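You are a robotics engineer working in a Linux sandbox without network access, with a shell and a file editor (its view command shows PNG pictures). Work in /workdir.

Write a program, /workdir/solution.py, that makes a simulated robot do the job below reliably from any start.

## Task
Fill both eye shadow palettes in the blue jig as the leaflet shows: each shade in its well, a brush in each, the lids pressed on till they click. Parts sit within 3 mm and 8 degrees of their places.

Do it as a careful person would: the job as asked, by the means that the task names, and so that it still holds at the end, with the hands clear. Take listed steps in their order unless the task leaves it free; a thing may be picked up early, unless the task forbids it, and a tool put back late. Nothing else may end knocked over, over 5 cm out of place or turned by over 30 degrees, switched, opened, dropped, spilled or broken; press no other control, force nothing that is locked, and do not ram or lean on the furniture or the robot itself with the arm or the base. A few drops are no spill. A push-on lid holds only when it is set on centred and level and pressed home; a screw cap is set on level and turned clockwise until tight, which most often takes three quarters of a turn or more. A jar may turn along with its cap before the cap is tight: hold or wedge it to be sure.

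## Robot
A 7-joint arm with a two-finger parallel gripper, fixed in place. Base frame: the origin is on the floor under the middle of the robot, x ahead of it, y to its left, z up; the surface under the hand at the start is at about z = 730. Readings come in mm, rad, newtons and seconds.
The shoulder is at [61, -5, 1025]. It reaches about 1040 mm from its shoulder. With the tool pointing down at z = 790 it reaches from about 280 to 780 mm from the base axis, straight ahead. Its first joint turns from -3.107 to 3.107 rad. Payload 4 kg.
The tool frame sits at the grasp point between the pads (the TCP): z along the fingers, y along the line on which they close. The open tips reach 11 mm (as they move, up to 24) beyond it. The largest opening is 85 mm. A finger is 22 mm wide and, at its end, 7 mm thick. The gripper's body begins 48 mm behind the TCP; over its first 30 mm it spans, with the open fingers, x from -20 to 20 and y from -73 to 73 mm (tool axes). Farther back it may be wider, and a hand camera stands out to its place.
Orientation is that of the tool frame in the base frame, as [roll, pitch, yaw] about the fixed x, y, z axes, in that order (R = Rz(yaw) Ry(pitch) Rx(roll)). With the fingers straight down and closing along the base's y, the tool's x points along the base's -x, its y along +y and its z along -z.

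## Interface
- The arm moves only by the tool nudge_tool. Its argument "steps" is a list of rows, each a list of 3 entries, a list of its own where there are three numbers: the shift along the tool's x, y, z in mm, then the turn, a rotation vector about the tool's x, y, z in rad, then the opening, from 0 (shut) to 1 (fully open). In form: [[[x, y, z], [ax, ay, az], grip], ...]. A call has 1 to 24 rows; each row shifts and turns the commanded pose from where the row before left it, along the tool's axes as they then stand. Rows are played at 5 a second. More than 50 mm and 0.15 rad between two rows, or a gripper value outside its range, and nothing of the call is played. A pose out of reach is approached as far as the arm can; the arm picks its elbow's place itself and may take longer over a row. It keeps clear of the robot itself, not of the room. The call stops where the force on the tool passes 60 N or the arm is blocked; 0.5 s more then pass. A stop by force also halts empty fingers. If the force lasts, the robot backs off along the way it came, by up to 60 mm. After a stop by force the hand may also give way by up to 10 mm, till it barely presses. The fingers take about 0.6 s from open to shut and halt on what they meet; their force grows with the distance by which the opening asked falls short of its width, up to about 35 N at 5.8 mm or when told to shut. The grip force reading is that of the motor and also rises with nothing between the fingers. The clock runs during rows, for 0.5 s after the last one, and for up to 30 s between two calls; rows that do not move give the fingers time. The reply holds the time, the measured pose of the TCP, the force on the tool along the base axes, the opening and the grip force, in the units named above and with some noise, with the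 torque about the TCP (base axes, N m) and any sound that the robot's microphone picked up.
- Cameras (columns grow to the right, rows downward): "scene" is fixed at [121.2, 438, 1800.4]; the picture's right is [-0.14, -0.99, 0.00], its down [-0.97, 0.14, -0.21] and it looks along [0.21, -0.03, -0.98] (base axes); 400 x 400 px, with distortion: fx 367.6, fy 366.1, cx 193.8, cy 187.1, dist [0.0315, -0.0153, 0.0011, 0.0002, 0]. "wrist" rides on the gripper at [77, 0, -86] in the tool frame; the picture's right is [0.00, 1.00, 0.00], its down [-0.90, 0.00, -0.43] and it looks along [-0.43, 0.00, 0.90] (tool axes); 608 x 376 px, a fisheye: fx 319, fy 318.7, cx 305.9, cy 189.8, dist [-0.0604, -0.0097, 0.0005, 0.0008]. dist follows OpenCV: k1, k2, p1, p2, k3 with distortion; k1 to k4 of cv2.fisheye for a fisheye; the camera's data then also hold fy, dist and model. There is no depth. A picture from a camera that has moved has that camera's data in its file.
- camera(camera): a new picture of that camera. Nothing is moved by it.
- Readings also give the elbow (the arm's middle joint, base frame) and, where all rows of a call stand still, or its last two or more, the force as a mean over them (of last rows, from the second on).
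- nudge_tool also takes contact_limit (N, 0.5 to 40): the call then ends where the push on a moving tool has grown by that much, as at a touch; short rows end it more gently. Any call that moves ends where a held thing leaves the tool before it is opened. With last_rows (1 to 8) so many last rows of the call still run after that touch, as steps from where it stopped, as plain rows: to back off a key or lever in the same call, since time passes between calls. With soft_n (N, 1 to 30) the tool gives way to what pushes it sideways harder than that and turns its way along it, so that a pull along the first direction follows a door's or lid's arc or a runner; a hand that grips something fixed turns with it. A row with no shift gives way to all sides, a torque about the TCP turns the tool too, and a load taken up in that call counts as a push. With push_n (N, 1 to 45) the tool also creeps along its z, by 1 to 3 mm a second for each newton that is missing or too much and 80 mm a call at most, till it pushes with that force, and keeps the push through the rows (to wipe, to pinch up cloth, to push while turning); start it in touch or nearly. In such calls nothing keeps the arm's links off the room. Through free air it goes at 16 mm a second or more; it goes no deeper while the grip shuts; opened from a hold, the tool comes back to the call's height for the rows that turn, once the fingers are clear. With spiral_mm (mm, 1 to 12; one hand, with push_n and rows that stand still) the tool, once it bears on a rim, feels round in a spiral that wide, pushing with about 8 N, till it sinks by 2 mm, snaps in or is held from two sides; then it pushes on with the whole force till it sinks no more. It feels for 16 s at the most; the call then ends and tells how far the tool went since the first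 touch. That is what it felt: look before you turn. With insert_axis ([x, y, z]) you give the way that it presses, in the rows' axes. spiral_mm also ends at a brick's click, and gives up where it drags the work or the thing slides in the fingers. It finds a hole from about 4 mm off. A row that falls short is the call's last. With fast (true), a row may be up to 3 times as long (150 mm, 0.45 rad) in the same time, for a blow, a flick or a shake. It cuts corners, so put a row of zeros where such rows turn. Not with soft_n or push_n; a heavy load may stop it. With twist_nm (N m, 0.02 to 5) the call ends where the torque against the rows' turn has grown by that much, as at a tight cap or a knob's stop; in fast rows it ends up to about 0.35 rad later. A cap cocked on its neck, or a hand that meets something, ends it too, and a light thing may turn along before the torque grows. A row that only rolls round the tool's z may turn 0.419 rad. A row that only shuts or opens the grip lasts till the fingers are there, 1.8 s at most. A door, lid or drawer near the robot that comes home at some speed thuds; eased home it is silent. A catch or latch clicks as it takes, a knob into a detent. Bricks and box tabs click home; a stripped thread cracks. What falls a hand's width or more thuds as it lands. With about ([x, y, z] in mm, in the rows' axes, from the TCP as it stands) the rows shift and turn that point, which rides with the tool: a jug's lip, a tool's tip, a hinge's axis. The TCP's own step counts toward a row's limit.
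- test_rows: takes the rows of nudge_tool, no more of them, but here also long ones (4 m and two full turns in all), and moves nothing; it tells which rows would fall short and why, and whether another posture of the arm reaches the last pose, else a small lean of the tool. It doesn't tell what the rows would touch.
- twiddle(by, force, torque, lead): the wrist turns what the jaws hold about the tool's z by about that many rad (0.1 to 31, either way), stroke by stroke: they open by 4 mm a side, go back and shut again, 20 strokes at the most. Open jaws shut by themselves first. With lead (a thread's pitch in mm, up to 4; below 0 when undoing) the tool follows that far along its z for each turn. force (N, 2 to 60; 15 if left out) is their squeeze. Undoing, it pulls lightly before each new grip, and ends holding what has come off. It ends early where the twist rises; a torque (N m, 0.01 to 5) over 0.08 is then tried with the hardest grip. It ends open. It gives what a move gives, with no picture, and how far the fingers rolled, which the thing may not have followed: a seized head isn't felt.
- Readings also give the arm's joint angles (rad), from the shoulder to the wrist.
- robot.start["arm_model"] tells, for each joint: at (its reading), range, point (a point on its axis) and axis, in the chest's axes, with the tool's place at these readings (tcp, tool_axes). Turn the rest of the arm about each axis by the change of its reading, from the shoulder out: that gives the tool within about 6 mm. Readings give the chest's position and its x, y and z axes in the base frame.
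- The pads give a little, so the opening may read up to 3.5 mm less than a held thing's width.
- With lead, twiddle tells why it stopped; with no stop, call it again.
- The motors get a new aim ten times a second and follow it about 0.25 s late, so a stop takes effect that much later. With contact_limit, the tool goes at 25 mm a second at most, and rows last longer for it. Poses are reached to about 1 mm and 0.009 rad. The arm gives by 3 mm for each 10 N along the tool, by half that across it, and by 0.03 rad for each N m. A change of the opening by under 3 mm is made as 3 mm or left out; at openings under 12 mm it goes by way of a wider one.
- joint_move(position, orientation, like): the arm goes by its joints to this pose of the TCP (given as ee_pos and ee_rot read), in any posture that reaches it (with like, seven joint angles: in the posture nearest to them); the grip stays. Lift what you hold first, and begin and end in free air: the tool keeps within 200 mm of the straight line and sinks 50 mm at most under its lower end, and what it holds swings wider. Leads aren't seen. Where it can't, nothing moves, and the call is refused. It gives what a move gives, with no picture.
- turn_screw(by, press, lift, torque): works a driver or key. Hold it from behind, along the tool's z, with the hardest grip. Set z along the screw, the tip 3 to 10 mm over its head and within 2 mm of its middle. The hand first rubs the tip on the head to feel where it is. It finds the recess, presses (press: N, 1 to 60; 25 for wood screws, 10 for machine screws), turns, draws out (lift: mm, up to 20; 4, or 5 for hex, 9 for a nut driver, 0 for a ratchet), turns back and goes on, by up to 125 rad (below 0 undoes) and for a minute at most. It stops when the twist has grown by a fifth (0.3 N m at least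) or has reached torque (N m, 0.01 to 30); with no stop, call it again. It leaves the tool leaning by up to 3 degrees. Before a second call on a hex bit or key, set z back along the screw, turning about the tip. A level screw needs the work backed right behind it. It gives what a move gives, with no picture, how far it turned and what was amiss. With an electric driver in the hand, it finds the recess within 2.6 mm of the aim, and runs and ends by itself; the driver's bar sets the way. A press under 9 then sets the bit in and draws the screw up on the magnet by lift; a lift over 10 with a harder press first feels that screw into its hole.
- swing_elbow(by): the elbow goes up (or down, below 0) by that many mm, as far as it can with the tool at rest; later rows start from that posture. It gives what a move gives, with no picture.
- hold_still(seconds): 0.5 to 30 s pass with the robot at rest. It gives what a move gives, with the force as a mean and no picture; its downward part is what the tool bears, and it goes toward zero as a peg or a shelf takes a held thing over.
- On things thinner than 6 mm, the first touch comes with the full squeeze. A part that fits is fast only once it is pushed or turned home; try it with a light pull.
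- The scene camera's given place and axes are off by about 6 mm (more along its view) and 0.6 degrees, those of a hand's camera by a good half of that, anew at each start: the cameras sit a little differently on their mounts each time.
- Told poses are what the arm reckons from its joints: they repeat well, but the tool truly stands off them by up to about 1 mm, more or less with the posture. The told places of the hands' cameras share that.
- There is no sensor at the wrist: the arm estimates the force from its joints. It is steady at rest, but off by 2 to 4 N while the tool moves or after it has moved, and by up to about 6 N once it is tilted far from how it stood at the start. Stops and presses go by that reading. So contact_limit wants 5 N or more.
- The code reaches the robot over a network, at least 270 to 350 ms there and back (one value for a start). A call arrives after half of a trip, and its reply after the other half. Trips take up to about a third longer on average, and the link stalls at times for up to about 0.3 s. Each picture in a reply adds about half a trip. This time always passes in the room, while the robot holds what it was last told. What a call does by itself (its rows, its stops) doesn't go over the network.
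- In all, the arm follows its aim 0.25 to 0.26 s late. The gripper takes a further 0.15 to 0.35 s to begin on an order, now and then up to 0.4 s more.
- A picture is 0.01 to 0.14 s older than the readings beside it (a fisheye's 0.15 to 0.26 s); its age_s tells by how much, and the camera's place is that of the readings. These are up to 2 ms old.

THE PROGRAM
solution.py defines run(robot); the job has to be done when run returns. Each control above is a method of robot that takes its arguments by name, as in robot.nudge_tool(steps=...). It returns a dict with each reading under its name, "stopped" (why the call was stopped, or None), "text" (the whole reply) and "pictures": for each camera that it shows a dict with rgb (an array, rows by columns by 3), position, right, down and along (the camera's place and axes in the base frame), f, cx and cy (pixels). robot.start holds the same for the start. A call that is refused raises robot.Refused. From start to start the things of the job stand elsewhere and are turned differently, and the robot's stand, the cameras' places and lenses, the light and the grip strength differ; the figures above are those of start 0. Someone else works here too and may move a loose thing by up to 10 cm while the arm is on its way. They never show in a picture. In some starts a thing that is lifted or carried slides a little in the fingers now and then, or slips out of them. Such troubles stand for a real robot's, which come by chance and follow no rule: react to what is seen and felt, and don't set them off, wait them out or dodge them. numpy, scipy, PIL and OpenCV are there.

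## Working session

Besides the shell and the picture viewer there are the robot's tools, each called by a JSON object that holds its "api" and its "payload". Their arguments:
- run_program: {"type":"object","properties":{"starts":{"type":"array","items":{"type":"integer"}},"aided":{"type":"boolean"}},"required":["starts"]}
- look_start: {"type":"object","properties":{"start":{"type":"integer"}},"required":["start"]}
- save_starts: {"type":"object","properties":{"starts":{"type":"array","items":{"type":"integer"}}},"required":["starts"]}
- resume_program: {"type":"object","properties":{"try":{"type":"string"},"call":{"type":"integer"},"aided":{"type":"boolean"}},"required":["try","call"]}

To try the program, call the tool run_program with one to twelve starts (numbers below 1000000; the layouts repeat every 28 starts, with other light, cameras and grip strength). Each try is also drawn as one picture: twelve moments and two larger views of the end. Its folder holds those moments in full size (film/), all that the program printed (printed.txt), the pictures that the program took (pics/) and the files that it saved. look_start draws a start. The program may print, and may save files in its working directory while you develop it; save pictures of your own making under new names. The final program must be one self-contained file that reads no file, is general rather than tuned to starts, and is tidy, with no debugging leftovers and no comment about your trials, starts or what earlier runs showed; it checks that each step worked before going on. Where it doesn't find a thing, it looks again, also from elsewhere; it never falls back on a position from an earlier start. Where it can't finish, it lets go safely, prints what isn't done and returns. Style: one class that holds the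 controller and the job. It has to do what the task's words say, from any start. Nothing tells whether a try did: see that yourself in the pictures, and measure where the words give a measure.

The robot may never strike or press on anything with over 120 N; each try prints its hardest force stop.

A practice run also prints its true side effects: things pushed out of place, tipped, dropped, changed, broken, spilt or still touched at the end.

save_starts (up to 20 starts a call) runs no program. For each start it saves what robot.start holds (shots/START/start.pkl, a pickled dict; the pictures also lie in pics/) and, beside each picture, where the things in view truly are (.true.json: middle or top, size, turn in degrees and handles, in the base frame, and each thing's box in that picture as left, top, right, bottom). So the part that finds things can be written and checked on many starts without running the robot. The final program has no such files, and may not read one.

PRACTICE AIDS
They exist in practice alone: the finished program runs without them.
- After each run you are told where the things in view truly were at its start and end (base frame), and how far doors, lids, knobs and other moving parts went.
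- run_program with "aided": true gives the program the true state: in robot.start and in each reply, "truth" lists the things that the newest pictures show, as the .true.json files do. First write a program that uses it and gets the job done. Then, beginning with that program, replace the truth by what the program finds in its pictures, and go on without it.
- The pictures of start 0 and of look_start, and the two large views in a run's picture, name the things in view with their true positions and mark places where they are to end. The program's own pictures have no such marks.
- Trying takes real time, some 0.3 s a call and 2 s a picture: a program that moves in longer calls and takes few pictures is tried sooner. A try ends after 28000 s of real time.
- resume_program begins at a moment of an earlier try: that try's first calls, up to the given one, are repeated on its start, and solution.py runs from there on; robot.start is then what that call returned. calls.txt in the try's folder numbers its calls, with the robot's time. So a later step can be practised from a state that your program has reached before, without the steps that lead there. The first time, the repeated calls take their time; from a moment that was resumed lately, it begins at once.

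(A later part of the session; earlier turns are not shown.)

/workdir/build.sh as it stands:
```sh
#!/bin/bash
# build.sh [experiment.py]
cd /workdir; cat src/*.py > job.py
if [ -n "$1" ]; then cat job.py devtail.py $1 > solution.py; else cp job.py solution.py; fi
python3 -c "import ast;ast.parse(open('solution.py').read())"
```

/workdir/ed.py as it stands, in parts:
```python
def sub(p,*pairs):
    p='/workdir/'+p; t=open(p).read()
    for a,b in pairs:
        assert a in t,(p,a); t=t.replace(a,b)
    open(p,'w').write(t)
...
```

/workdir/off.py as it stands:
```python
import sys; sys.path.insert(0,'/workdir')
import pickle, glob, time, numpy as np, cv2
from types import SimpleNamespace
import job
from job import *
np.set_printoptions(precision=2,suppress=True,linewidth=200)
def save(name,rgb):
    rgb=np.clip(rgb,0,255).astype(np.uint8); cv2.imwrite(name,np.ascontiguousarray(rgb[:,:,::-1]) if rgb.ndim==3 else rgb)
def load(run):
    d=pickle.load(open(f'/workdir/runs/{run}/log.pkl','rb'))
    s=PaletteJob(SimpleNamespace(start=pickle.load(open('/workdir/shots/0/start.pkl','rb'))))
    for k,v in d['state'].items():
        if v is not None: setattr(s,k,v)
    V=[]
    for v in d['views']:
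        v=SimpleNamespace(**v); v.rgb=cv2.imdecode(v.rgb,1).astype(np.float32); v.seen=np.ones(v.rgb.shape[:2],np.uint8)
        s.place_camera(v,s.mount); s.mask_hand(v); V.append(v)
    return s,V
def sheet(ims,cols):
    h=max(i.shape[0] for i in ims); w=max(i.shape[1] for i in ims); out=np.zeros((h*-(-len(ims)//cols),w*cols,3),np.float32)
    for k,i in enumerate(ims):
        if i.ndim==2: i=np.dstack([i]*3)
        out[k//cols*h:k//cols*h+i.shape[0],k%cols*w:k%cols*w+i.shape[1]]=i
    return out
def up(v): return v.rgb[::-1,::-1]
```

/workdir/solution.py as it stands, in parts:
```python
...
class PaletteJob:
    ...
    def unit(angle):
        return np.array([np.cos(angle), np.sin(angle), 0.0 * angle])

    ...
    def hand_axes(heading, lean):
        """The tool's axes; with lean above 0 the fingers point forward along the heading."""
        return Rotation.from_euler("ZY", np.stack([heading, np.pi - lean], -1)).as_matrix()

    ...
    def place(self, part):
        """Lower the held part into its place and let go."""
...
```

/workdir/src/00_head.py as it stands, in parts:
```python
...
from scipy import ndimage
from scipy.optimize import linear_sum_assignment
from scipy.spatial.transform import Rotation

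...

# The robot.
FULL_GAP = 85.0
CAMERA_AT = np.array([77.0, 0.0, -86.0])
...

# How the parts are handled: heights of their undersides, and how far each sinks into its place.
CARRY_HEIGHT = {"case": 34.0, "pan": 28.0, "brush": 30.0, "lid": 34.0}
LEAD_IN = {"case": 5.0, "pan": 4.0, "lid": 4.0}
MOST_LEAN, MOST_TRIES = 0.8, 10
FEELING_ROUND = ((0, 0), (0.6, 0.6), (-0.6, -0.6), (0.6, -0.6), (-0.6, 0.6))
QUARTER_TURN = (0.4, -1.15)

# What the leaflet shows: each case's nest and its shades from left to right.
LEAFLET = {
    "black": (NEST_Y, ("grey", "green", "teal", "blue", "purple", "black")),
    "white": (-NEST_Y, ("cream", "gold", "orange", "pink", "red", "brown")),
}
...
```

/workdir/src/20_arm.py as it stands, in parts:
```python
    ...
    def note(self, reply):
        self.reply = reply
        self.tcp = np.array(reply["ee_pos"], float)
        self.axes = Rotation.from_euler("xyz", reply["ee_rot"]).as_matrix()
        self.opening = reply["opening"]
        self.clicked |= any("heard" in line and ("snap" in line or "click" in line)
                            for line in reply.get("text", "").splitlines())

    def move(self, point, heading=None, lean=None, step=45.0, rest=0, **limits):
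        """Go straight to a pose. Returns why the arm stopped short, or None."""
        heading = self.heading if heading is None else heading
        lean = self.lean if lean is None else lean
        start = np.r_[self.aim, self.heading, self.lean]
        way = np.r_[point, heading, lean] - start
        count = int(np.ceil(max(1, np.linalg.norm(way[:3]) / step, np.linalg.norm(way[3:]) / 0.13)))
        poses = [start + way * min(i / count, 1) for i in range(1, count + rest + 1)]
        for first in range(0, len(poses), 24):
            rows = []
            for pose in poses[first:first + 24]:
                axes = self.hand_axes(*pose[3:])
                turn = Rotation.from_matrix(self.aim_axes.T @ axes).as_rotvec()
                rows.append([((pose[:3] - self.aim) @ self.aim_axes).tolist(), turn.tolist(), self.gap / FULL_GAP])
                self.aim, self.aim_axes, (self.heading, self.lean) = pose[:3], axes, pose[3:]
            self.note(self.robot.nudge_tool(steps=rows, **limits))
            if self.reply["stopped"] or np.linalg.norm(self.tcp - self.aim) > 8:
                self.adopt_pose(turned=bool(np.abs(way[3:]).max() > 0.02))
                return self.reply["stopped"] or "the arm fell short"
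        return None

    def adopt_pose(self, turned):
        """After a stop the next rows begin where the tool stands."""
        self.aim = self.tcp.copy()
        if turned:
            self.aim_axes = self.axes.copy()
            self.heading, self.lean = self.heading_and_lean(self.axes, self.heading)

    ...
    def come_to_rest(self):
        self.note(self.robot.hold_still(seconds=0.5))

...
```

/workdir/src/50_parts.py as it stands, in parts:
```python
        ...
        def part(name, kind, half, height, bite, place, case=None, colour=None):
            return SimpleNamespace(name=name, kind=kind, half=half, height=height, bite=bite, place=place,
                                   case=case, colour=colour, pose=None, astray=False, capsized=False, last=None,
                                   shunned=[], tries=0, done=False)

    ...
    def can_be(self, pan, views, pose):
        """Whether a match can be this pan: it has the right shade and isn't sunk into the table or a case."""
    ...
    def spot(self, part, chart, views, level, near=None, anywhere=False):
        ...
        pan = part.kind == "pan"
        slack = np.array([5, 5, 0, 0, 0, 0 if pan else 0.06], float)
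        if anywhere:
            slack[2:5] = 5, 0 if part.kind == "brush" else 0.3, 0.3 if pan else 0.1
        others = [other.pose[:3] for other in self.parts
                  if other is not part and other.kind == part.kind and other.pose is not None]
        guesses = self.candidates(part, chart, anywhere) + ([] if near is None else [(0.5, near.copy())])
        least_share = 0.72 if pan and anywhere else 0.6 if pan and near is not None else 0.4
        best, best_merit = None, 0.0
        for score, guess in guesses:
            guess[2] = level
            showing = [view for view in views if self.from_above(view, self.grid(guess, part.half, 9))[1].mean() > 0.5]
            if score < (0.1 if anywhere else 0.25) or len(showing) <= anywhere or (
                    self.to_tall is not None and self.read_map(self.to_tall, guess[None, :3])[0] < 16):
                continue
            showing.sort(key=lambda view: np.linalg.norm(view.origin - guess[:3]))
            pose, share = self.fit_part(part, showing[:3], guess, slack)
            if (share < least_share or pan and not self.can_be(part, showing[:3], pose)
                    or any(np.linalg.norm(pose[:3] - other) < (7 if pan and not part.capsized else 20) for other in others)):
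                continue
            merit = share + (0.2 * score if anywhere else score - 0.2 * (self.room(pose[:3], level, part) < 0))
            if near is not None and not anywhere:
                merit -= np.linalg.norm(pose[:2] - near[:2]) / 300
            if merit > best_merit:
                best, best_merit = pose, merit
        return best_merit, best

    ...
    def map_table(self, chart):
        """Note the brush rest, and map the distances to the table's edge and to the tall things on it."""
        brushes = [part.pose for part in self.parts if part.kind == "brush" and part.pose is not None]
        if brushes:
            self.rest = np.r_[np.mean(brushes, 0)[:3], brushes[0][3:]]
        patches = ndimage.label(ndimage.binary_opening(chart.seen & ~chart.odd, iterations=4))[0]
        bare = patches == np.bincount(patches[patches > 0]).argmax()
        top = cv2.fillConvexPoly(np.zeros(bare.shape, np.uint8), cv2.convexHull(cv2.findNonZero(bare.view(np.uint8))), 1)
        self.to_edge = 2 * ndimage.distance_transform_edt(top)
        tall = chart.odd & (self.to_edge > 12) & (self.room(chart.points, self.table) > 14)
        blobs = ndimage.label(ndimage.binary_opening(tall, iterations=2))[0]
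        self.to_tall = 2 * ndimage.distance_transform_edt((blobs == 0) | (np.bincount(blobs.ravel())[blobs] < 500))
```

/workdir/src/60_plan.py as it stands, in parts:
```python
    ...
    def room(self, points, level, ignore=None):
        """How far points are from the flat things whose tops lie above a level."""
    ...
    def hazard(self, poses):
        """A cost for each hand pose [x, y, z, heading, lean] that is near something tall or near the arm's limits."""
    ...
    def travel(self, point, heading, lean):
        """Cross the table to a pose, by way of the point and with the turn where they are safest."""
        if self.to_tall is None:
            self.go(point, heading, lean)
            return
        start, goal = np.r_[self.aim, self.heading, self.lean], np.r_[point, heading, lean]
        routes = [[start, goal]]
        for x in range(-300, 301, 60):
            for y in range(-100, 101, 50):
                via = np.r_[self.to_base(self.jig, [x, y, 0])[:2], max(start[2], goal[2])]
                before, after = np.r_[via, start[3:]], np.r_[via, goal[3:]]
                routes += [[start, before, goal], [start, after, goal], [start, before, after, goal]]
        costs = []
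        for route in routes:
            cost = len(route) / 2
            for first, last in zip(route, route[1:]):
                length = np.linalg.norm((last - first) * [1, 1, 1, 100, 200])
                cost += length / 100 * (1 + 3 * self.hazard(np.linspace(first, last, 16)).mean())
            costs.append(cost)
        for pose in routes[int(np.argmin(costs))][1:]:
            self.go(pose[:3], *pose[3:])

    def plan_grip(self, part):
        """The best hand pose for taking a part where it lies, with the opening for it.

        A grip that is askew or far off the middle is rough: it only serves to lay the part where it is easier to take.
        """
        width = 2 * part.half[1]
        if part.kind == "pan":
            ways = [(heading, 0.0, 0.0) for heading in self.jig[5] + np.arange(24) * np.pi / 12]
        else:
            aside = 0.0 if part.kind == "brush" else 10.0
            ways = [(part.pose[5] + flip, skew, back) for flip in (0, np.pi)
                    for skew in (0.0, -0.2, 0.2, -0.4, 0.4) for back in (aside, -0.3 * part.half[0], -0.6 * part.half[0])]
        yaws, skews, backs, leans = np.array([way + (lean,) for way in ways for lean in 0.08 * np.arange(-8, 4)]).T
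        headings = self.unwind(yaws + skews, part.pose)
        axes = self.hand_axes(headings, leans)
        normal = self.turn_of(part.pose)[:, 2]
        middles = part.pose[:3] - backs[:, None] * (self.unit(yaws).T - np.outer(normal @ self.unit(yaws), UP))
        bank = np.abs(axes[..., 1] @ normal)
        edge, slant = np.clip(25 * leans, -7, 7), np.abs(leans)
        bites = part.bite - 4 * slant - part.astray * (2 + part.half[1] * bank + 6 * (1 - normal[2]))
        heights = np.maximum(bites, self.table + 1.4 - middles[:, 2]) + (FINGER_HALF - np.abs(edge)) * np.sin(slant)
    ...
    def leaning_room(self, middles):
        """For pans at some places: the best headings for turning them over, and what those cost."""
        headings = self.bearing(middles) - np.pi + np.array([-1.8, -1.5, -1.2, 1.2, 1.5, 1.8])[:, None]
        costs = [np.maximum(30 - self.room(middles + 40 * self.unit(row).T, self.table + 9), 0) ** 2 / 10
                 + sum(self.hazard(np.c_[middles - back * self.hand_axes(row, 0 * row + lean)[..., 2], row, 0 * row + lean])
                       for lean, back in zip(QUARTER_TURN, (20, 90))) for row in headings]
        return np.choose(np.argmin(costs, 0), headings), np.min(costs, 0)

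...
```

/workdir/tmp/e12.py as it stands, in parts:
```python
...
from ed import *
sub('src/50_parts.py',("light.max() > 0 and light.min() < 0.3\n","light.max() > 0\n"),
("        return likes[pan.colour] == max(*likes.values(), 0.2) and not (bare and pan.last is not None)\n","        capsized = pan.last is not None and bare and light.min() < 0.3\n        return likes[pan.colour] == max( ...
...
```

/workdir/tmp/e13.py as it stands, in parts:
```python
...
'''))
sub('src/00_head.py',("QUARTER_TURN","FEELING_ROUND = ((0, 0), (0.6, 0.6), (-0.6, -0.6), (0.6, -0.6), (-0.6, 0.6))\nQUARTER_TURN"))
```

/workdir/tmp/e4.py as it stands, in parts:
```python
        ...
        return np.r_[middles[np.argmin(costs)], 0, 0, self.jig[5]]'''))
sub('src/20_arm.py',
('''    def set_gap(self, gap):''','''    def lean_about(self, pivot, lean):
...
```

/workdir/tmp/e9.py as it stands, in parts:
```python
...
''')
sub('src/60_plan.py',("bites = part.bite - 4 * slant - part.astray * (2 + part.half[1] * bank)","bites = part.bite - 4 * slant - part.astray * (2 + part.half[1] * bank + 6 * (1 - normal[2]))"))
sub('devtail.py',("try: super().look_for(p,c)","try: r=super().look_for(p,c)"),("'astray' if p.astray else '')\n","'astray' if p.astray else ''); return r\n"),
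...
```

View /workdir/tmp/a.png

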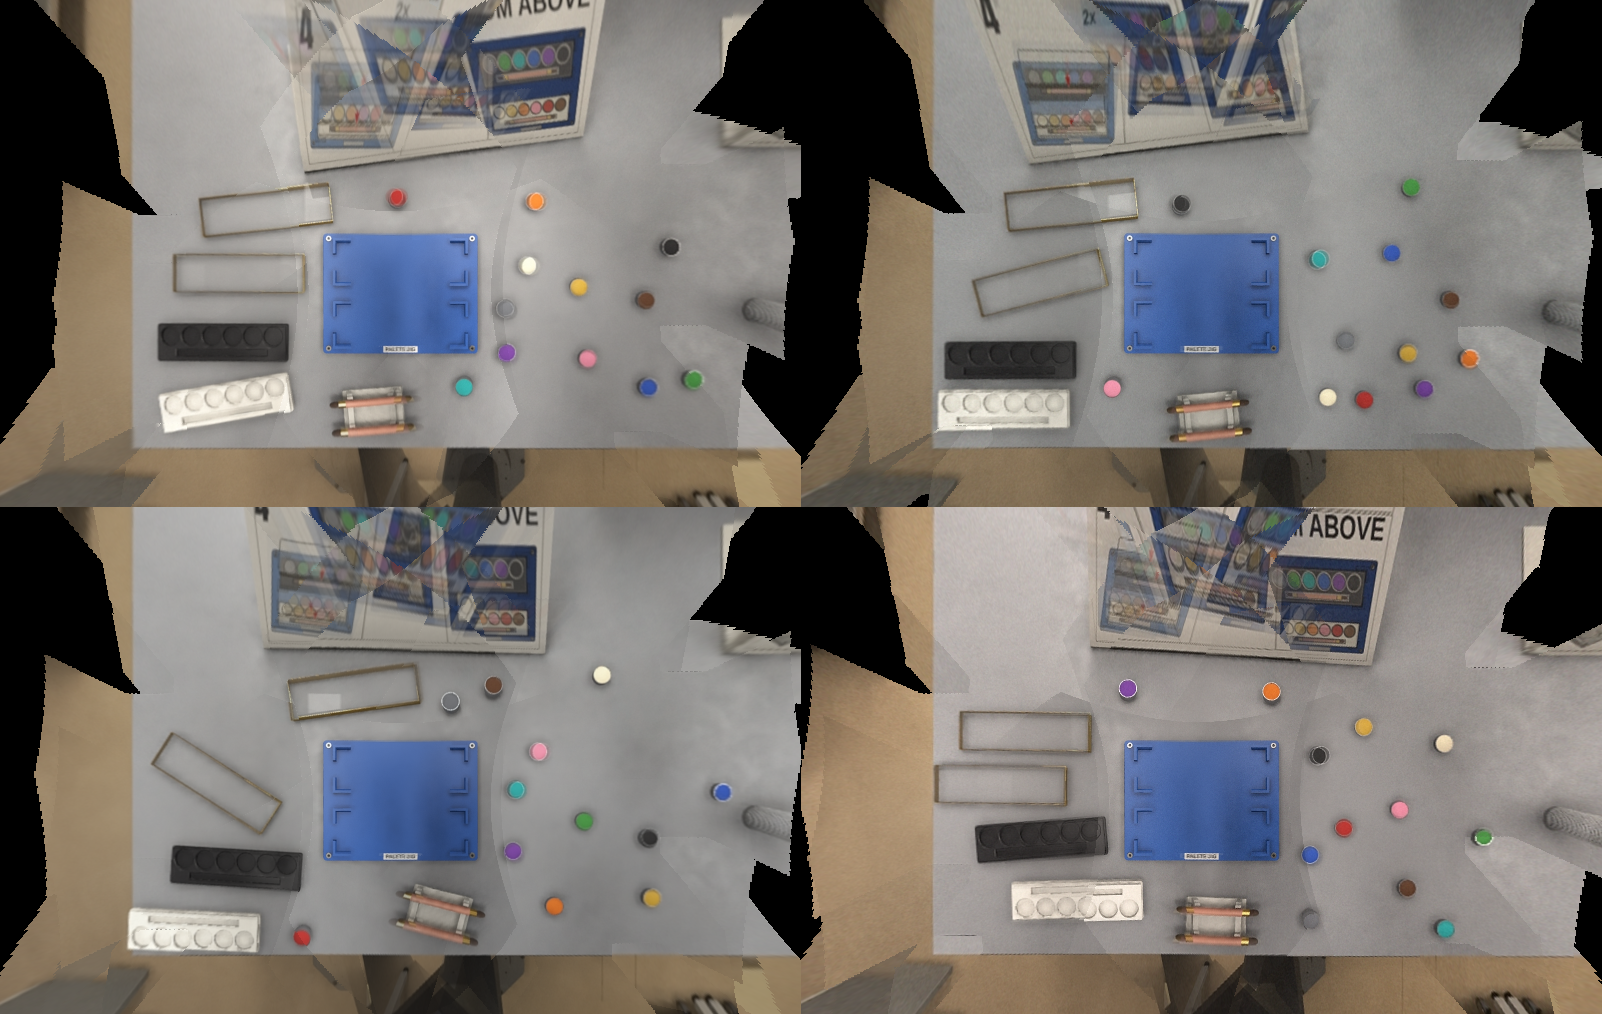

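```bash
cd /workdir && cat > tmp/l2.py <<'E'
import sys; sys.path.insert(0,'/workdir')
from off import *
ims=[]
for r in sys.argv[1:]:
    s,V=load(r); ims.append(up(V[0]))
save('tmp/a.png',sheet(ims,2))
E
python3 tmp/l2.py 015_start5 015_start6 015_start7 016_start38 016_start32 020_start1
```

```text
(no output)
```

View /workdir/tmp/a.png

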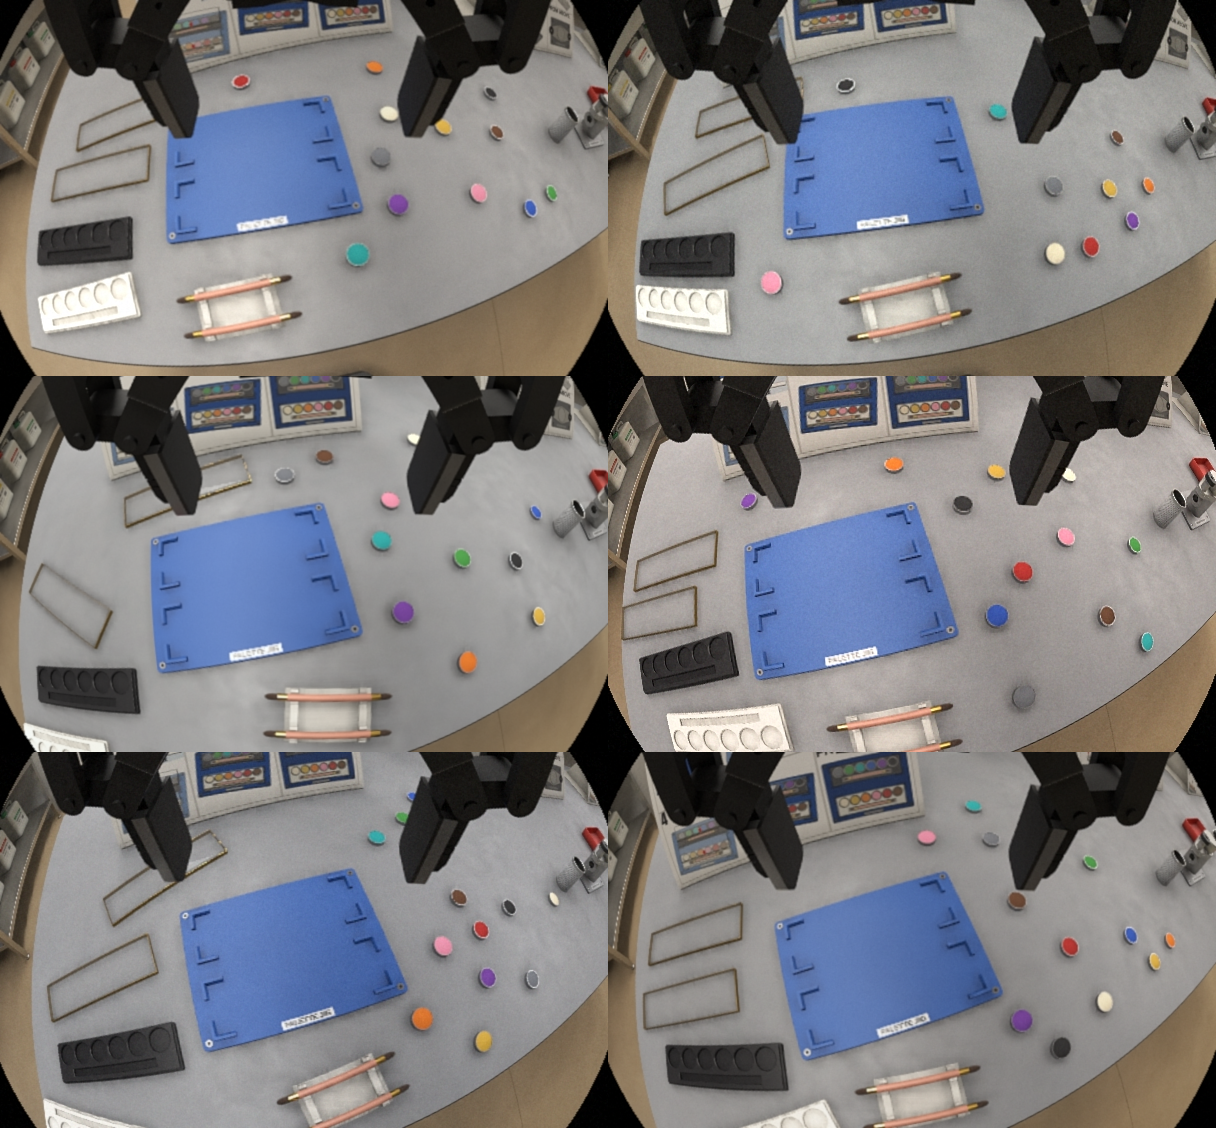

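```bash
cd /workdir && cp -r src tmp/src_before_tidy && python3 - <<'E'
from ed import *
sub('src/00_head.py',
 ("from scipy.optimize import linear_sum_assignment\n",""),
 ("# The robot.\n","# The robot; for keeping clear, its hand is a set of balls (x, y, z, radius) in the tool's frame.\n"),
 ("""# How the parts are handled: heights of their undersides, and how far each sinks into its place.
CARRY_HEIGHT = {"case": 34.0, "pan": 28.0, "brush": 30.0, "lid": 34.0}
LEAD_IN = {"case": 5.0, "pan": 4.0, "lid": 4.0}
MOST_LEAN, MOST_TRIES = 0.8, 10
FEELING_ROUND = ((0, 0), (0.6, 0.6), (-0.6, -0.6), (0.6, -0.6), (-0.6, 0.6))
QUARTER_TURN = (0.4, -1.15)
""","""# How the parts are handled: heights of their undersides, and how far each sinks into its place.
CARRY_HEIGHT = {"case": 34.0, "pan": 28.0, "brush": 30.0, "lid": 34.0}
LEAD_IN = {"case": 5.0, "pan": 4.0, "lid": 4.0}
MOST_LEAN, MOST_TRIES = 0.8, 10

# The offsets at which a part is offered to its place, till it goes in.
FEELING_ROUND = ((0, 0), (0.6, 0.6), (-0.6, -0.6), (0.6, -0.6), (-0.6, 0.6))

# The hand's lean before and after it gives a pan a quarter turn.
QUARTER_TURN = (0.4, -1.15)
"""))
sub('src/20_arm.py',
 ("""        poses = [start + way * min(i / count, 1) for i in range(1, count + rest + 1)]
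""","""        askew = Rotation.from_matrix(self.aim_axes.T @ self.hand_axes(self.heading, self.lean)).magnitude() > 0.015
        poses = [start + way * min(i / count, 1) for i in range(0 if askew else 1, count + rest + 1)]
"""),
 ("""            self.note(self.robot.nudge_tool(steps=rows, **limits))
""","""            try:
                self.note(self.robot.nudge_tool(steps=rows, **limits))
            except self.robot.Refused as refusal:
                self.come_to_rest()
                self.adopt_pose(turned=True)
                return f"refused: {refusal}"
"""))
sub('src/50_parts.py',
 ("""            if (share < least_share or pan and not self.can_be(part, showing[:3], pose)
                    or any(np.linalg.norm(pose[:3] - other) < (7 if pan and not part.capsized else 20) for other in others)):
""","""            if (share < least_share or pan and not self.can_be(part, showing[:3], pose)
                    or any(np.linalg.norm(pose[:3] - other) < apart for other in others)):
"""),
 ("""        best, best_merit = None, 0.0
        for score, guess in guesses:
""","""        apart = 7 if pan and not part.capsized else 20
        best, best_merit = None, 0.0
        for score, guess in guesses:
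"""),
 ("""        top = cv2.fillConvexPoly(np.zeros(bare.shape, np.uint8), cv2.convexHull(cv2.findNonZero(bare.view(np.uint8))), 1)
        self.to_edge = 2 * ndimage.distance_transform_edt(top)
""","""        hull = cv2.convexHull(cv2.findNonZero(bare.view(np.uint8)))
        self.to_edge = 2 * ndimage.distance_transform_edt(cv2.fillConvexPoly(np.zeros(bare.shape, np.uint8), hull, 1))
"""))
sub('src/60_plan.py',
 ("""            aside = 0.0 if part.kind == "brush" else 10.0
            ways = [(part.pose[5] + flip, skew, back) for flip in (0, np.pi)
                    for skew in (0.0, -0.2, 0.2, -0.4, 0.4) for back in (aside, -0.3 * part.half[0], -0.6 * part.half[0])]
""","""            places = (0.0 if part.kind == "brush" else 10.0, -0.3 * part.half[0], -0.6 * part.half[0])
            ways = [(part.pose[5] + flip, skew, back) for flip in (0, np.pi)
                    for skew in (0.0, -0.2, 0.2, -0.4, 0.4) for back in places]
"""),
 ("""        costs = [np.maximum(30 - self.room(middles + 40 * self.unit(row).T, self.table + 9), 0) ** 2 / 10
                 + sum(self.hazard(np.c_[middles - back * self.hand_axes(row, 0 * row + lean)[..., 2], row, 0 * row + lean])
                       for lean, back in zip(QUARTER_TURN, (20, 90))) for row in headings]
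""","""        costs = []
        for row in headings:
            cost = np.maximum(30 - self.room(middles + 40 * self.unit(row).T, self.table + 9), 0) ** 2 / 10
            for lean, back in zip(QUARTER_TURN, (20, 90)):
                leans = np.full_like(row, lean)
                cost += self.hazard(np.c_[middles - back * self.hand_axes(row, leans)[..., 2], row, leans])
            costs.append(cost)
"""))
t=open('src/40_jig.py').read()
if not t.startswith('\n'): open('src/40_jig.py','w').write('\n'+t)
t=open('src/30_camera.py').read()
if not t.startswith('\n'): open('src/30_camera.py','w').write('\n'+t)
E
./build.sh; awk 'length>120{print FILENAME": "FNR": "length}' src/*.py; python3 -m pyflakes solution.py 2>&1 | head; python3 - <<'E'
import re
t=open('/workdir/solution.py').read()
for n in sorted(set(re.findall(r'\b[A-Z][A-Z_]+\b',t))):
    if len(re.findall(r'\b'+n+r'\b',t))<2: print('const',n)
for n in re.findall(r'def (\w+)',t):
    if len(re.findall(r'\b'+n+r'\b',t))<2: print('func',n)
print(re.findall(r'[^\n]\n    # -----.*',t), '\n\n\n\n' in t, t.count('\n\n\n'))
E
cat exp5.py
```

```text
python3.13: No module named pyflakes
const BORDER_CONSTANT
const INTER_CUBIC
const INTER_NEAREST
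const ZY
func __init__
[] False 4
class Drop(Dev):
    """test harness: lets each chosen part go once on its way, somewhere over or near the jig"""
    def carry(s,pose):
        p=s.held.part
        if s.left.get(p.name,0)>0 and np.linalg.norm(pose[:2]-s.goal_of(p)[:2])<1:
            s.left[p.name]-=1
            r=s.rng; g=s.to_local(s.jig,pose[:3])
            if p.kind=='pan': xy=[r.uniform(-110,120),r.uniform(-90,90)]
            elif p.kind=='brush': xy=[r.uniform(-25,25),r.uniform(-100,g[1])]
            else: xy=[r.uniform(-130,-5),g[1]+r.uniform(-25,45)]
            at=np.r_[s.to_base(s.jig,xy+[0]),0,0,pose[5]+r.normal(0,.2)]
            way=s.unit(s.jig[5]+{'pan':np.pi+r.normal(0,.6),'brush':np.pi/2}.get(p.kind,0))
            at[:3]-=35*way
            super().carry(at)
            s.gap=s.opening+8
            s.move(s.aim+90*way)
            s.say('NOTE DROP',np.round(xy).tolist())
            raise RuntimeError('test drop')
        super().carry(pose)
    def look_for(s,p,c):
        r=super().look_for(p,c)
        key=p.name.replace(' pan',' eye').replace(' case',' pal') if p.kind in('pan','case') else 'double' if p.kind=='brush' else '?'
        T=[t for v in s.log[-3:] for t in v.truth if t['name'].startswith(key)]
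        if T:
            t=min(T,key=lambda t:np.hypot(*(np.array(t['centre'][:2])-(c if p.pose is None else p.pose)[:2])))
            e='' if p.pose is None else (s.to_base(p.pose,[0,0,p.height/2])-t['centre']).round().astype(int).tolist()
            s.say('NOTE true',s.to_local(s.jig,t['centre']).round().astype(int).tolist(),'tilt',t['tilt'],'err',e)
        return r
def run(robot):
    s=Drop(robot); s.rng=np.random.default_rng(int(abs(robot.start['ee_pos'][0]*10))+SEED); s.left={p.name:1 for p in s.parts}
    import builtins; pr=builtins.print
    globals()['print']=lambda *a,**k: pr(*a,**k) if k or not str(a[0]).startswith('The ') else None
    try: s.run()
    finally: s.dump()
SEED=0
```

```bash
cd /workdir && sed -e 's/s.left={p.name:1 for p in s.parts}/s.left={p.name:3 for p in s.parts if p.kind=="brush"}/' -e "s/xy=\[r.uniform(-25,25),r.uniform(-100,g\[1\])\]/xy=[r.uniform(-25,25),r.uniform(-14,14) if s.left[p.name]==2 else r.uniform(-100,max(g[1],-30))]/" exp5.py > exp8.py && diff exp5.py exp8.py; ./build.sh exp8.py
```

```text
9c9
<             elif p.kind=='brush': xy=[r.uniform(-25,25),r.uniform(-100,g[1])]
---
>             elif p.kind=='brush': xy=[r.uniform(-25,25),r.uniform(-14,14) if s.left[p.name]==2 else r.uniform(-100,max(g[1],-30))]
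30c30
<     s=Drop(robot); s.rng=np.random.default_rng(int(abs(robot.start['ee_pos'][0]*10))+SEED); s.left={p.name:1 for p in s.parts}
---
>     s=Drop(robot); s.rng=np.random.default_rng(int(abs(robot.start['ee_pos'][0]*10))+SEED); s.left={p.name:3 for p in s.parts if p.kind=="brush"}
```

{"api": "run_program", "payload": {"starts": [33,44], "aided": true}}

```text
start 33: the program ran to its end; ended at 1305 s after 669 calls; force stops 0; side effects: none; picture: runs/021_start33/film.png
truly, at the start (base frame, mm): white palette case middle [78.0, 578.0, 735.0], turned -35.0 degrees; cream eye shadow middle [539.0, 405.0, 734.0], turned -82.0 degrees; gold eye shadow middle [570.0, 329.0, 734.0], turned -89.0 degrees; orange eye shadow middle [613.0, 464.0, 734.0], turned 33.0 degrees; pink eye shadow middle [503.0, 244.0, 734.0], turned -122.0 degrees; red eye shadow middle [470.0, 612.0, 734.0], turned -116.0 degrees; brown eye shadow middle [626.0, 245.0, 734.0], turned -130.0 degrees; double-ended brush middle [211.0, 401.0, 743.0], turned -40.0 degrees; black palette case middle [137.0, 644.0, 735.0], turned -45.0 degrees; grey eye shadow middle [470.0, 383.0, 734.0], turned 173.0 degrees; green eye shadow middle [590.0, 113.0, 734.0], turned 86.0 degrees; teal eye shadow middle [346.0, 345.0, 734.0], turned 45.0 degrees; blue eye shadow middle [536.0, 152.0, 734.0], turned 62.0 degrees; purple eye shadow middle [424.0, 335.0, 734.0], turned -4.0 degrees; black eye shadow middle [707.0, 275.0, 734.0], turned 48.0 degrees; double-ended brush middle [237.0, 431.0, 743.0], turned -40.0 degrees
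truly, at the end (base frame, mm): white palette case middle [343.0, 477.0, 741.0], turned -45.0 degrees; cream eye shadow middle [298.0, 537.0, 746.0], turned -82.0 degrees; gold eye shadow middle [319.0, 516.0, 746.0], turned -88.0 degrees; orange eye shadow middle [340.0, 495.0, 746.0], turned 3.0 degrees; pink eye shadow middle [361.0, 474.0, 746.0], turned -122.0 degrees; red eye shadow middle [383.0, 452.0, 746.0], turned 169.0 degrees; brown eye shadow middle [404.0, 431.0, 746.0], turned -129.0 degrees; double-ended brush middle [388.0, 510.0, 740.0], turned -49.0 degrees; black palette case middle [407.0, 541.0, 741.0], turned -45.0 degrees; grey eye shadow middle [361.0, 601.0, 746.0], turned 171.0 degrees; green eye shadow middle [382.0, 580.0, 746.0], turned 87.0 degrees; teal eye shadow middle [404.0, 559.0, 746.0], turned 44.0 degrees; blue eye shadow middle [425.0, 538.0, 746.0], turned 62.0 degrees; purple eye shadow middle [446.0, 516.0, 746.0], turned -4.0 degrees; black eye shadow middle [467.0, 495.0, 746.0], turned 48.0 degrees; double-ended brush middle [384.0, 486.0, 740.0], turned -42.0 degrees
Not done: brush of the black case, brush of the white case, lid of the black case, lid of the white case.

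start 44: the program ran to its end; ended at 1219 s after 648 calls; force stops 0; side effects: none; picture: runs/021_start44/film.png
truly, at the start (base frame, mm): white palette case middle [368.0, 533.0, 735.0], turned -99.0 degrees; cream eye shadow middle [426.0, 42.0, 734.0], turned 21.0 degrees; gold eye shadow middle [345.0, 162.0, 734.0], turned -132.0 degrees; orange eye shadow middle [667.0, -18.0, 734.0], turned -5.0 degrees; pink eye shadow middle [529.0, -9.0, 734.0], turned -59.0 degrees; red eye shadow middle [676.0, 200.0, 734.0], turned -46.0 degrees; brown eye shadow middle [475.0, -116.0, 734.0], turned 149.0 degrees; double-ended brush middle [338.0, 323.0, 743.0], turned -86.0 degrees; black palette case middle [470.0, 513.0, 735.0], turned -91.0 degrees; grey eye shadow middle [348.0, 29.0, 734.0], turned -99.0 degrees; green eye shadow middle [657.0, 130.0, 734.0], turned 17.0 degrees; teal eye shadow middle [411.0, -86.0, 734.0], turned -146.0 degrees; blue eye shadow middle [762.0, -33.0, 734.0], turned -179.0 degrees; purple eye shadow middle [674.0, 274.0, 734.0], turned -158.0 degrees; black eye shadow middle [527.0, 46.0, 734.0], turned 59.0 degrees; double-ended brush middle [378.0, 325.0, 743.0], turned -86.0 degrees
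truly, at the end (base frame, mm): white palette case middle [480.0, 245.0, 741.0], turned -90.0 degrees; cream eye shadow middle [489.0, 319.0, 746.0], turned 20.0 degrees; gold eye shadow middle [489.0, 290.0, 746.0], turned -133.0 degrees; orange eye shadow middle [489.0, 260.0, 746.0], turned -6.0 degrees; pink eye shadow middle [489.0, 230.0, 746.0], turned -60.0 degrees; red eye shadow middle [489.0, 200.0, 746.0], turned -106.0 degrees; brown eye shadow middle [489.0, 170.0, 746.0], turned 149.0 degrees; double-ended brush middle [528.0, 243.0, 740.0], turned -90.0 degrees; black palette case middle [571.0, 245.0, 741.0], turned -90.0 degrees; grey eye shadow middle [581.0, 320.0, 746.0], turned -99.0 degrees; green eye shadow middle [581.0, 290.0, 746.0], turned 32.0 degrees; teal eye shadow middle [580.0, 260.0, 746.0], turned -146.0 degrees; blue eye shadow middle [580.0, 230.0, 746.0], turned 152.0 degrees; purple eye shadow middle [580.0, 200.0, 746.0], turned 142.0 degrees; black eye shadow middle [580.0, 170.0, 746.0], turned 59.0 degrees; double-ended brush middle [538.0, 235.0, 740.0], turned -90.0 degrees
Not done: brush of the black case, brush of the white case, lid of the black case, lid of the white case.
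```

```bash
cd /workdir && ./st.py 021_start33 021_start44 | cut -c1-330 | grep -v "^[a-z]* *[a-z]*$" | head -70
```

```text
== 021_start33
brush blackC !DROP [-18.0,8.0] !FAIL test drop
brush blackC !look_for 55 [380,542,747,0,0,324] astray !true [-18,28,20] tilt 102 err [-1,0,1] l0.00R T9.3
brush blackC !DROP [6.0,0.0] !FAIL test drop
brush blackC !look_for 59 [370,505,737,0,0,128] astray !true [2,-6,10] tilt 11 err [-1,1,1] !look_for 62 [370,505,737,0,0,128] astray !true [2,-6,10] tilt 11 err [-1,1,1] l0.00R T-3.0 !FAIL a move was stopped (stopped in row 1: the held thing left t
brush blackC !look_for 65 [375,505,736,0,0,128] astray !true [5,-3,10] tilt 39 err [0,1,0] l0.00R T8.6
brush blackC !DROP [1.0,-15.0] !FAIL test drop
brush blackC !look_for 69 [384,509,737,0,0,128] astray !true [9,7,10] tilt 172 err [-1,1,1] l0.00R T4.4 !FAIL it is not in the fingers
brush blackC !look_for 72 [385,509,737,0,0,128] astray !true [10,8,10] tilt 169 err [-1,1,1] l0.00R T4.7 !FAIL it is not in the fingers
brush blackC !look_for 75 [386,511,737,0,0,131] astray !true [10,10,10] tilt 101 err [-2,1,0] l0.00R T10.8 !FAIL it is not in the fingers
brush blackC !look_for 78 [387,511,737,0,0,131] astray !true [10,10,10] tilt 101 err [-1,1,1] l0.00R T10.3 !FAIL it is not in the fingers
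brush whiteC !DROP [23.0,-0.0] !FAIL test drop
brush whiteC !look_for 82 [383,486,737,0,0,-42] astray !true [25,-10,10] tilt 28 err [-1,1,0] !look_for 85 [383,486,737,0,0,-42] astray !true [25,-10,10] tilt 28 err [-1,1,0] l0.00R T10.2 !FAIL it is not in the fingers
brush whiteC !look_for 88 [383,486,736,0,0,-42] astray !true [25,-10,10] tilt 34 err [-1,1,0] l0.00R T11.1 !FAIL it is not in the fingers
brush whiteC !look_for 91 [383,486,737,0,0,-42] astray !true [24,-9,10] tilt 34 err [-1,0,1] l0.00R T10.5 !FAIL it is not in the fingers
brush whiteC !look_for 94 [383,486,737,0,0,-42] astray !true [24,-9,10] tilt 34 err [-1,0,1] l0.00R T11.0 !FAIL it is not in the fingers
brush whiteC !look_for 97 [383,486,736,0,1,-42] astray !true [24,-9,10] tilt 34 err [-1,0,0] l0.00R T11.4 !FAIL it is not in the fingers
brush whiteC !look_for 100 [383,486,737,0,0,-42] astray !true [24,-9,10] tilt 34 err [-1,0,1] l0.00R T11.0 !FAIL it is not in the fingers
brush whiteC !look_for 103 [383,486,737,0,0,-42] astray !true [24,-9,10] tilt 34 err [-1,0,0] l0.00R T11.0 !FAIL it is not in the fingers
brush whiteC !look_for 106 [383,486,737,0,0,-42] astray !true [24,-9,10] tilt 34 err [-1,0,1] l0.00R T10.8 !FAIL it is not in the fingers
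brush whiteC !look_for 109 [383,486,737,0,0,-42] astray !true [24,-9,10] tilt 34 err [-1,0,0] l0.00R T11.3 !FAIL it is not in the fingers
== 021_start44
brush blackC !DROP [5.0,-7.0] !FAIL test drop
brush blackC !look_for 55 [536,237,738,0,0,-90] astray !true [12,15,9] tilt 122 err [-2,2,2] l0.00R T10.1 !FAIL it is not in the fingers
brush blackC !look_for 58 [536,237,738,0,0,-90] astray !true [12,15,9] tilt 122 err [-2,2,1] l0.00R T10.4 !FAIL it is not in the fingers
brush blackC !look_for 61 [536,237,738,0,0,-90] astray !true [12,15,9] tilt 122 err [-2,2,1] l0.00R T10.3 !FAIL it is not in the fingers
brush blackC !look_for 64 [536,236,737,0,0,-90] astray !true [12,15,9] tilt 122 err [-2,1,1] l0.00R T10.7 !FAIL it is not in the fingers
brush blackC !look_for 67 [536,236,738,0,0,-90] astray !true [12,15,9] tilt 122 err [-2,1,2] l0.00R T10.2 !FAIL it is not in the fingers
brush blackC !look_for 70 [536,236,738,0,0,-90] astray !true [12,15,9] tilt 125 err [-2,1,1] l0.00R T10.7 !FAIL it is not in the fingers
brush blackC !look_for 73 [536,236,737,0,0,-90] astray !true [12,15,9] tilt 125 err [-2,1,1] l0.00R T10.6 !FAIL it is not in the fingers
brush blackC !look_for 76 [536,236,737,0,0,-90] astray !true [12,15,9] tilt 125 err [-2,1,1] l0.00R T10.5 !FAIL it is not in the fingers
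brush blackC !look_for 79 [536,236,737,0,0,-90] astray !true [12,15,9] tilt 125 err [-2,1,1] l0.00R T10.6 !FAIL it is not in the fingers
brush whiteC !DROP [2.0,-8.0] !FAIL test drop
brush whiteC !look_for 83 [537,237,739,0,0,-90] astray !true [12,15,9] tilt 114 err [-1,2,2] l0.00R T9.2 !FAIL it is not in the fingers
brush whiteC !look_for 86 [528,244,738,0,1,-90] astray !true [4,7,9] tilt 79 err [-2,1,1] l0.00R T7.3 !FAIL it is not in the fingers
brush whiteC !look_for 89 [528,244,738,0,0,-90] astray !true [4,7,9] tilt 79 err [-2,1,2] l0.00R T7.5 !FAIL it is not in the fingers
brush whiteC !look_for 92 [527,244,738,0,0,-90] astray !true [4,6,9] tilt 79 err [-2,1,2] l0.00R T7.9 !FAIL it is not in the fingers
brush whiteC !look_for 95 [527,244,738,0,0,-90] astray !true [4,6,9] tilt 79 err [-2,1,2] l0.00R T7.8 !FAIL it is not in the fingers
brush whiteC !look_for 98 [527,244,738,0,0,-90] astray !true [4,5,9] tilt 79 err [-1,1,1] l0.00R T8.2 !FAIL it is not in the fingers
brush whiteC !look_for 101 [527,244,738,0,0,-90] astray !true [4,5,9] tilt 79 err [-1,1,2] l0.00R T7.8 !FAIL it is not in the fingers
brush whiteC !look_for 104 [526,244,738,0,0,-90] astray !true [4,5,9] tilt 79 err [-2,1,2] l0.00R T7.3 !FAIL it is not in the fingers
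brush whiteC !look_for 107 [527,244,737,0,0,-90] astray !true [4,5,9] tilt 79 err [-1,1,1] l0.00R T8.1 !FAIL it is not in the fingers
```

View /workdir/runs/021_start33/film.png

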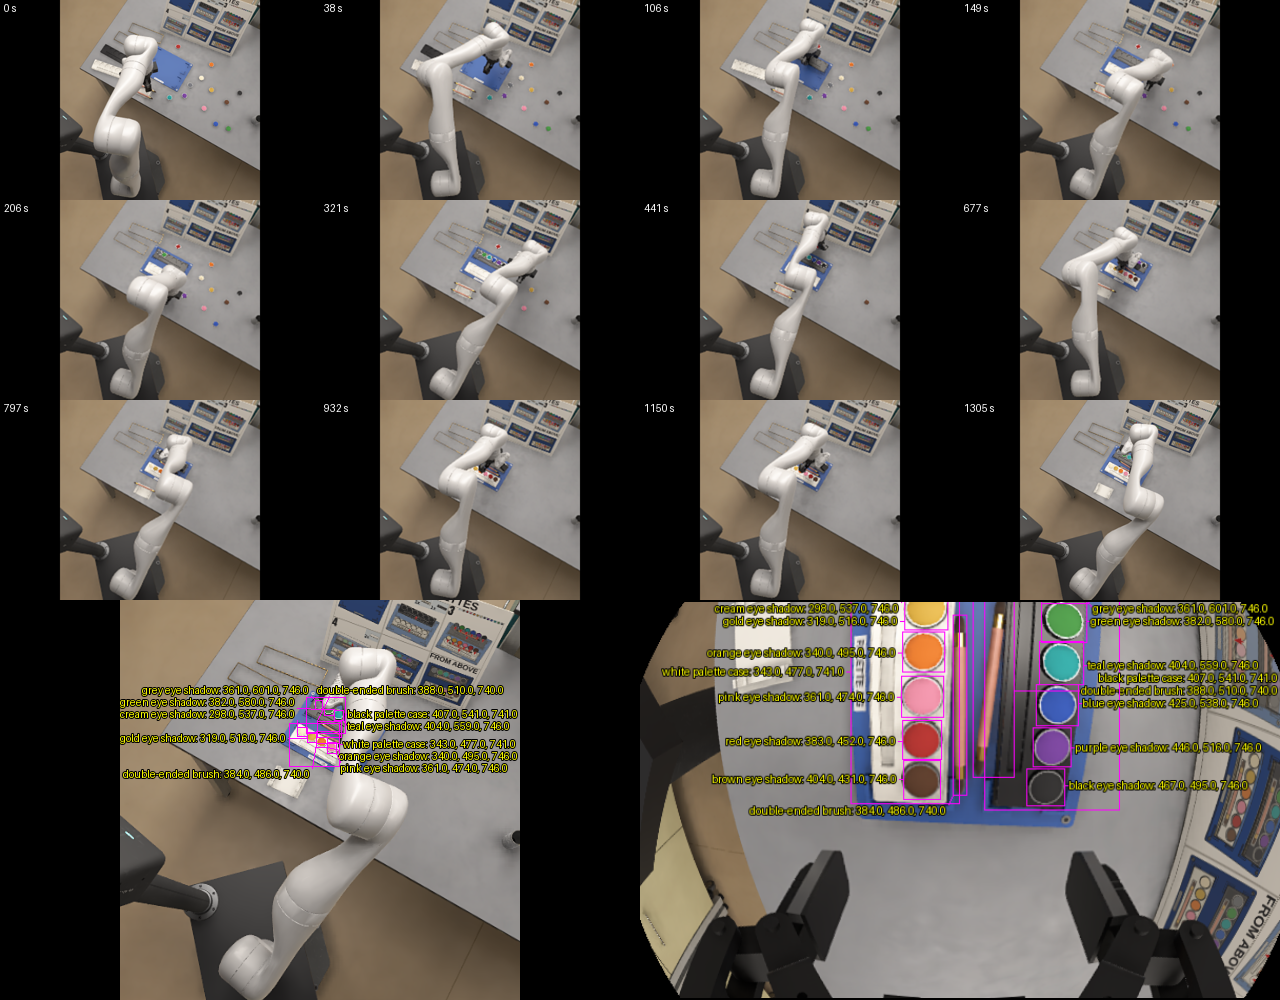

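```bash
cd /workdir && cat exp4.py; grep -n "DROP" -B3 -A8 runs/021_start44/trace.txt | head -30 | cut -c1-200; grep -n "mv" runs/021_start44/trace.txt | tail -1 | cut -c1-100; sed -n '1,3p;300,305p' runs/021_start44/calls.txt | cut -c1-160
```

```text
def run(robot):
    s=Dev(robot); s.take_posture(0.85); rng=np.random.default_rng(0)
    c=np.array([410,400,830.]); s.go(c,-0.78)
    def rd(r): return np.r_[r['ee_pos'],1000*Rotation.from_matrix(Rotation.from_euler('xyz',r['ee_rot']).as_matrix()@s.aim_axes.T).as_rotvec()]
    for size in (150,25,3):
      for rest in (0,2,4):
        out=[]
        for k in range(4):
            d=rng.normal(size=3)*[1,1,.3]; p=c+d/np.linalg.norm(d)*size/2*[1,1,.5]
            s.move(p,rest=rest); a=rd(s.reply); b=rd(robot.hold_still(seconds=0.5)); e=rd(robot.hold_still(seconds=1.0)); f=rd(robot.hold_still(seconds=1.0))
            n=lambda x:[np.linalg.norm(x[:3]),np.linalg.norm(x[3:])]
            out.append(n(a-f)+n(b-f)+n(e-f)+n(f-np.r_[p,0,0,0]))
        print(size,rest,np.mean(out,0).round(2))
355-  mv 489.0 [375.87, 327.26, 784.87] h -86.27 l 0.0 err [0.13, -0.06, 0.23] [0.23, -0.11] F [1.7, -1.8, -0.8] o 7.6 30.7 q [0.95, 0.7, 0.22, 1.82, -0.24, 0.65, 1.06]  
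356-  mv 490.7 [480.77, 241.92, 784.8] h -99.14 l -0.0 err [1.53, 0.48, -0.3] [0.21, -0.06] F [1.0, -1.0, -0.2] o 7.6 30.5 q [0.68, 0.75, 0.25, 1.71, -0.26, 0.72, 1.13]  
357-  mv 492.4 [570.77, 241.72, 784.8] h -99.14 l -0.0 err [0.23, 0.48, -0.6] [0.33, -0.0] F [1.8, -1.9, -0.1] o 15.5 0.1 q [0.58, 0.88, 0.27, 1.39, -0.27, 0.9, 1.17]  
358:NOTE DROP [5.0, -7.0]
359-FAIL test drop
360-  mv 495.1 [570.77, 241.72, 784.8] h -99.14 l -0.0 err [0.23, 0.58, -0.4] [0.33, -0.0] F [1.9, -1.9, -0.2] o 22.9 0.0 q [0.58, 0.88, 0.27, 1.39, -0.27, 0.9, 1.17]  
361-  mv 496.2 [570.77, 241.72, 810.74] h -99.14 l -0.0 err [0.63, 0.58, -0.54] [0.27, -0.0] F [-0.1, -1.9, 0.5] o 22.9 0.1 q [0.59, 0.84, 0.27, 1.38, -0.25, 0.96, 1.16]  
362-BRING brush of the black case
363-  mv 497.2 [570.77, 241.72, 840.74] h -99.14 l -0.0 err [1.03, 0.58, -0.54] [0.33, -0.0] F [2.0, -2.1, -0.1] o 22.9 0.1 q [0.59, 0.8, 0.28, 1.35, -0.23, 1.02, 1.15]  
364-  mv 499.7 [570.96, 242.27, 840.74] h -40.04 l 0.0 err [1.34, 1.13, -0.14] [0.41, -0.17] F [1.5, -1.3, 0.0] o 85.3 0.0 q [0.44, 0.8, 0.01, 1.34, -0.01, 1.0, 2.02]  
365-LOOK 55 look_round<look_for<look_for
366-  mv 505.8 [570.96, 242.27, 840.74] h -154.63 l 0.0 err [0.34, 1.33, -1.04] [0.13, 0.0] F [0.3, -1.4, -0.1] o 85.3 0.1 q [0.71, 0.83, 0.51, 1.35, -0.44, 1.06, 0.32]  
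--
544-  mv 858.4 [336.04, 324.26, 784.87] h -86.19 l 0.0 err [-0.14, -0.26, -0.27] [-0.02, 0.17] F [1.8, -2.3, -1.1] o 7.6 31.3 q [0.85, 0.66, -0.02, 1.91, 0.02, 0.58, 0.75]  
545-  mv 860.0 [479.73, 245.27, 784.8] h -96.36 l 0.0 err [0.27, 0.23, -0.2] [0.07, 0.06] F [2.3, -1.2, -0.7] o 7.6 30.5 q [0.53, 0.74, 0.01, 1.7, 0.0, 0.7, 0.93]  
546-  mv 861.5 [569.73, 245.07, 784.8] h -96.36 l 0.0 err [0.57, 0.53, -0.5] [0.19, -0.0] F [0.4, -2.7, -1.9] o 15.5 0.0 q [0.44, 0.88, -0.01, 1.38, 0.01, 0.89, 1.01]  
547:NOTE DROP [2.0, -8.0]
548-FAIL test drop
549-  mv 864.2 [569.73, 245.07, 784.8] h -96.36 l 0.0 err [0.47, 0.83, 0.3] [0.19, 0.06] F [1.6, -2.6, -0.4] o 22.9 0.1 q [0.44, 0.88, -0.0, 1.38, 0.01, 0.88, 1.01]  
550-  mv 865.2 [569.73, 245.07, 810.74] h -96.36 l 0.0 err [0.07, 0.73, 0.06] [0.07, 0.06] F [1.3, -2.9, -0.1] o 22.9 0.1 q [0.44, 0.84, -0.01, 1.37, 0.01, 0.94, 1.0]  
551-BRING brush of the white case
552-  mv 866.3 [569.73, 245.07, 840.74] h -96.36 l 0.0 err [0.57, 0.93, 0.06] [0.07, -0.06] F [2.5, -1.9, -0.9] o 22.9 0.1 q [0.44, 0.8, -0.01, 1.34, 0.02, 1.0, 1.0]  
553-  mv 868.9 [570.22, 245.75, 840.74] h -39.69 l 0.0 err [0.78, 0.35, 0.16] [0.47, 0.17] F [2.2, -1.9, 0.8] o 85.3 0.1 q [0.31, 0.82, -0.26, 1.33, 0.22, 1.02, 1.85]  
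554-LOOK 83 look_round<look_for<look_for
555-  mv 874.7 [570.22, 245.75, 840.74] h -154.28 l 0.0 err [0.78, 0.95, -0.54] [0.07, -0.0] F [2.8, -1.9, -1.0] o 85.3 0.0 q [0.58, 0.8, 0.25, 1.34, -0.21, 1.02, 0.15]  
723:  mv 1219.1 [527.4, 205.6, 880.74] h -90.17 l 0.0 err [-0.8, -0.9, -0.04] [-0.1, -0.29] F [1.1, 
1 4.9 s joint_move
2 6.2 s hold_still
3 7.3 s nudge_tool
300 486.3 s nudge_tool
301 487.9 s nudge_tool
302 489.0 s nudge_tool
303 490.7 s nudge_tool
304 492.4 s nudge_tool
305 493.7 s hold_still
```

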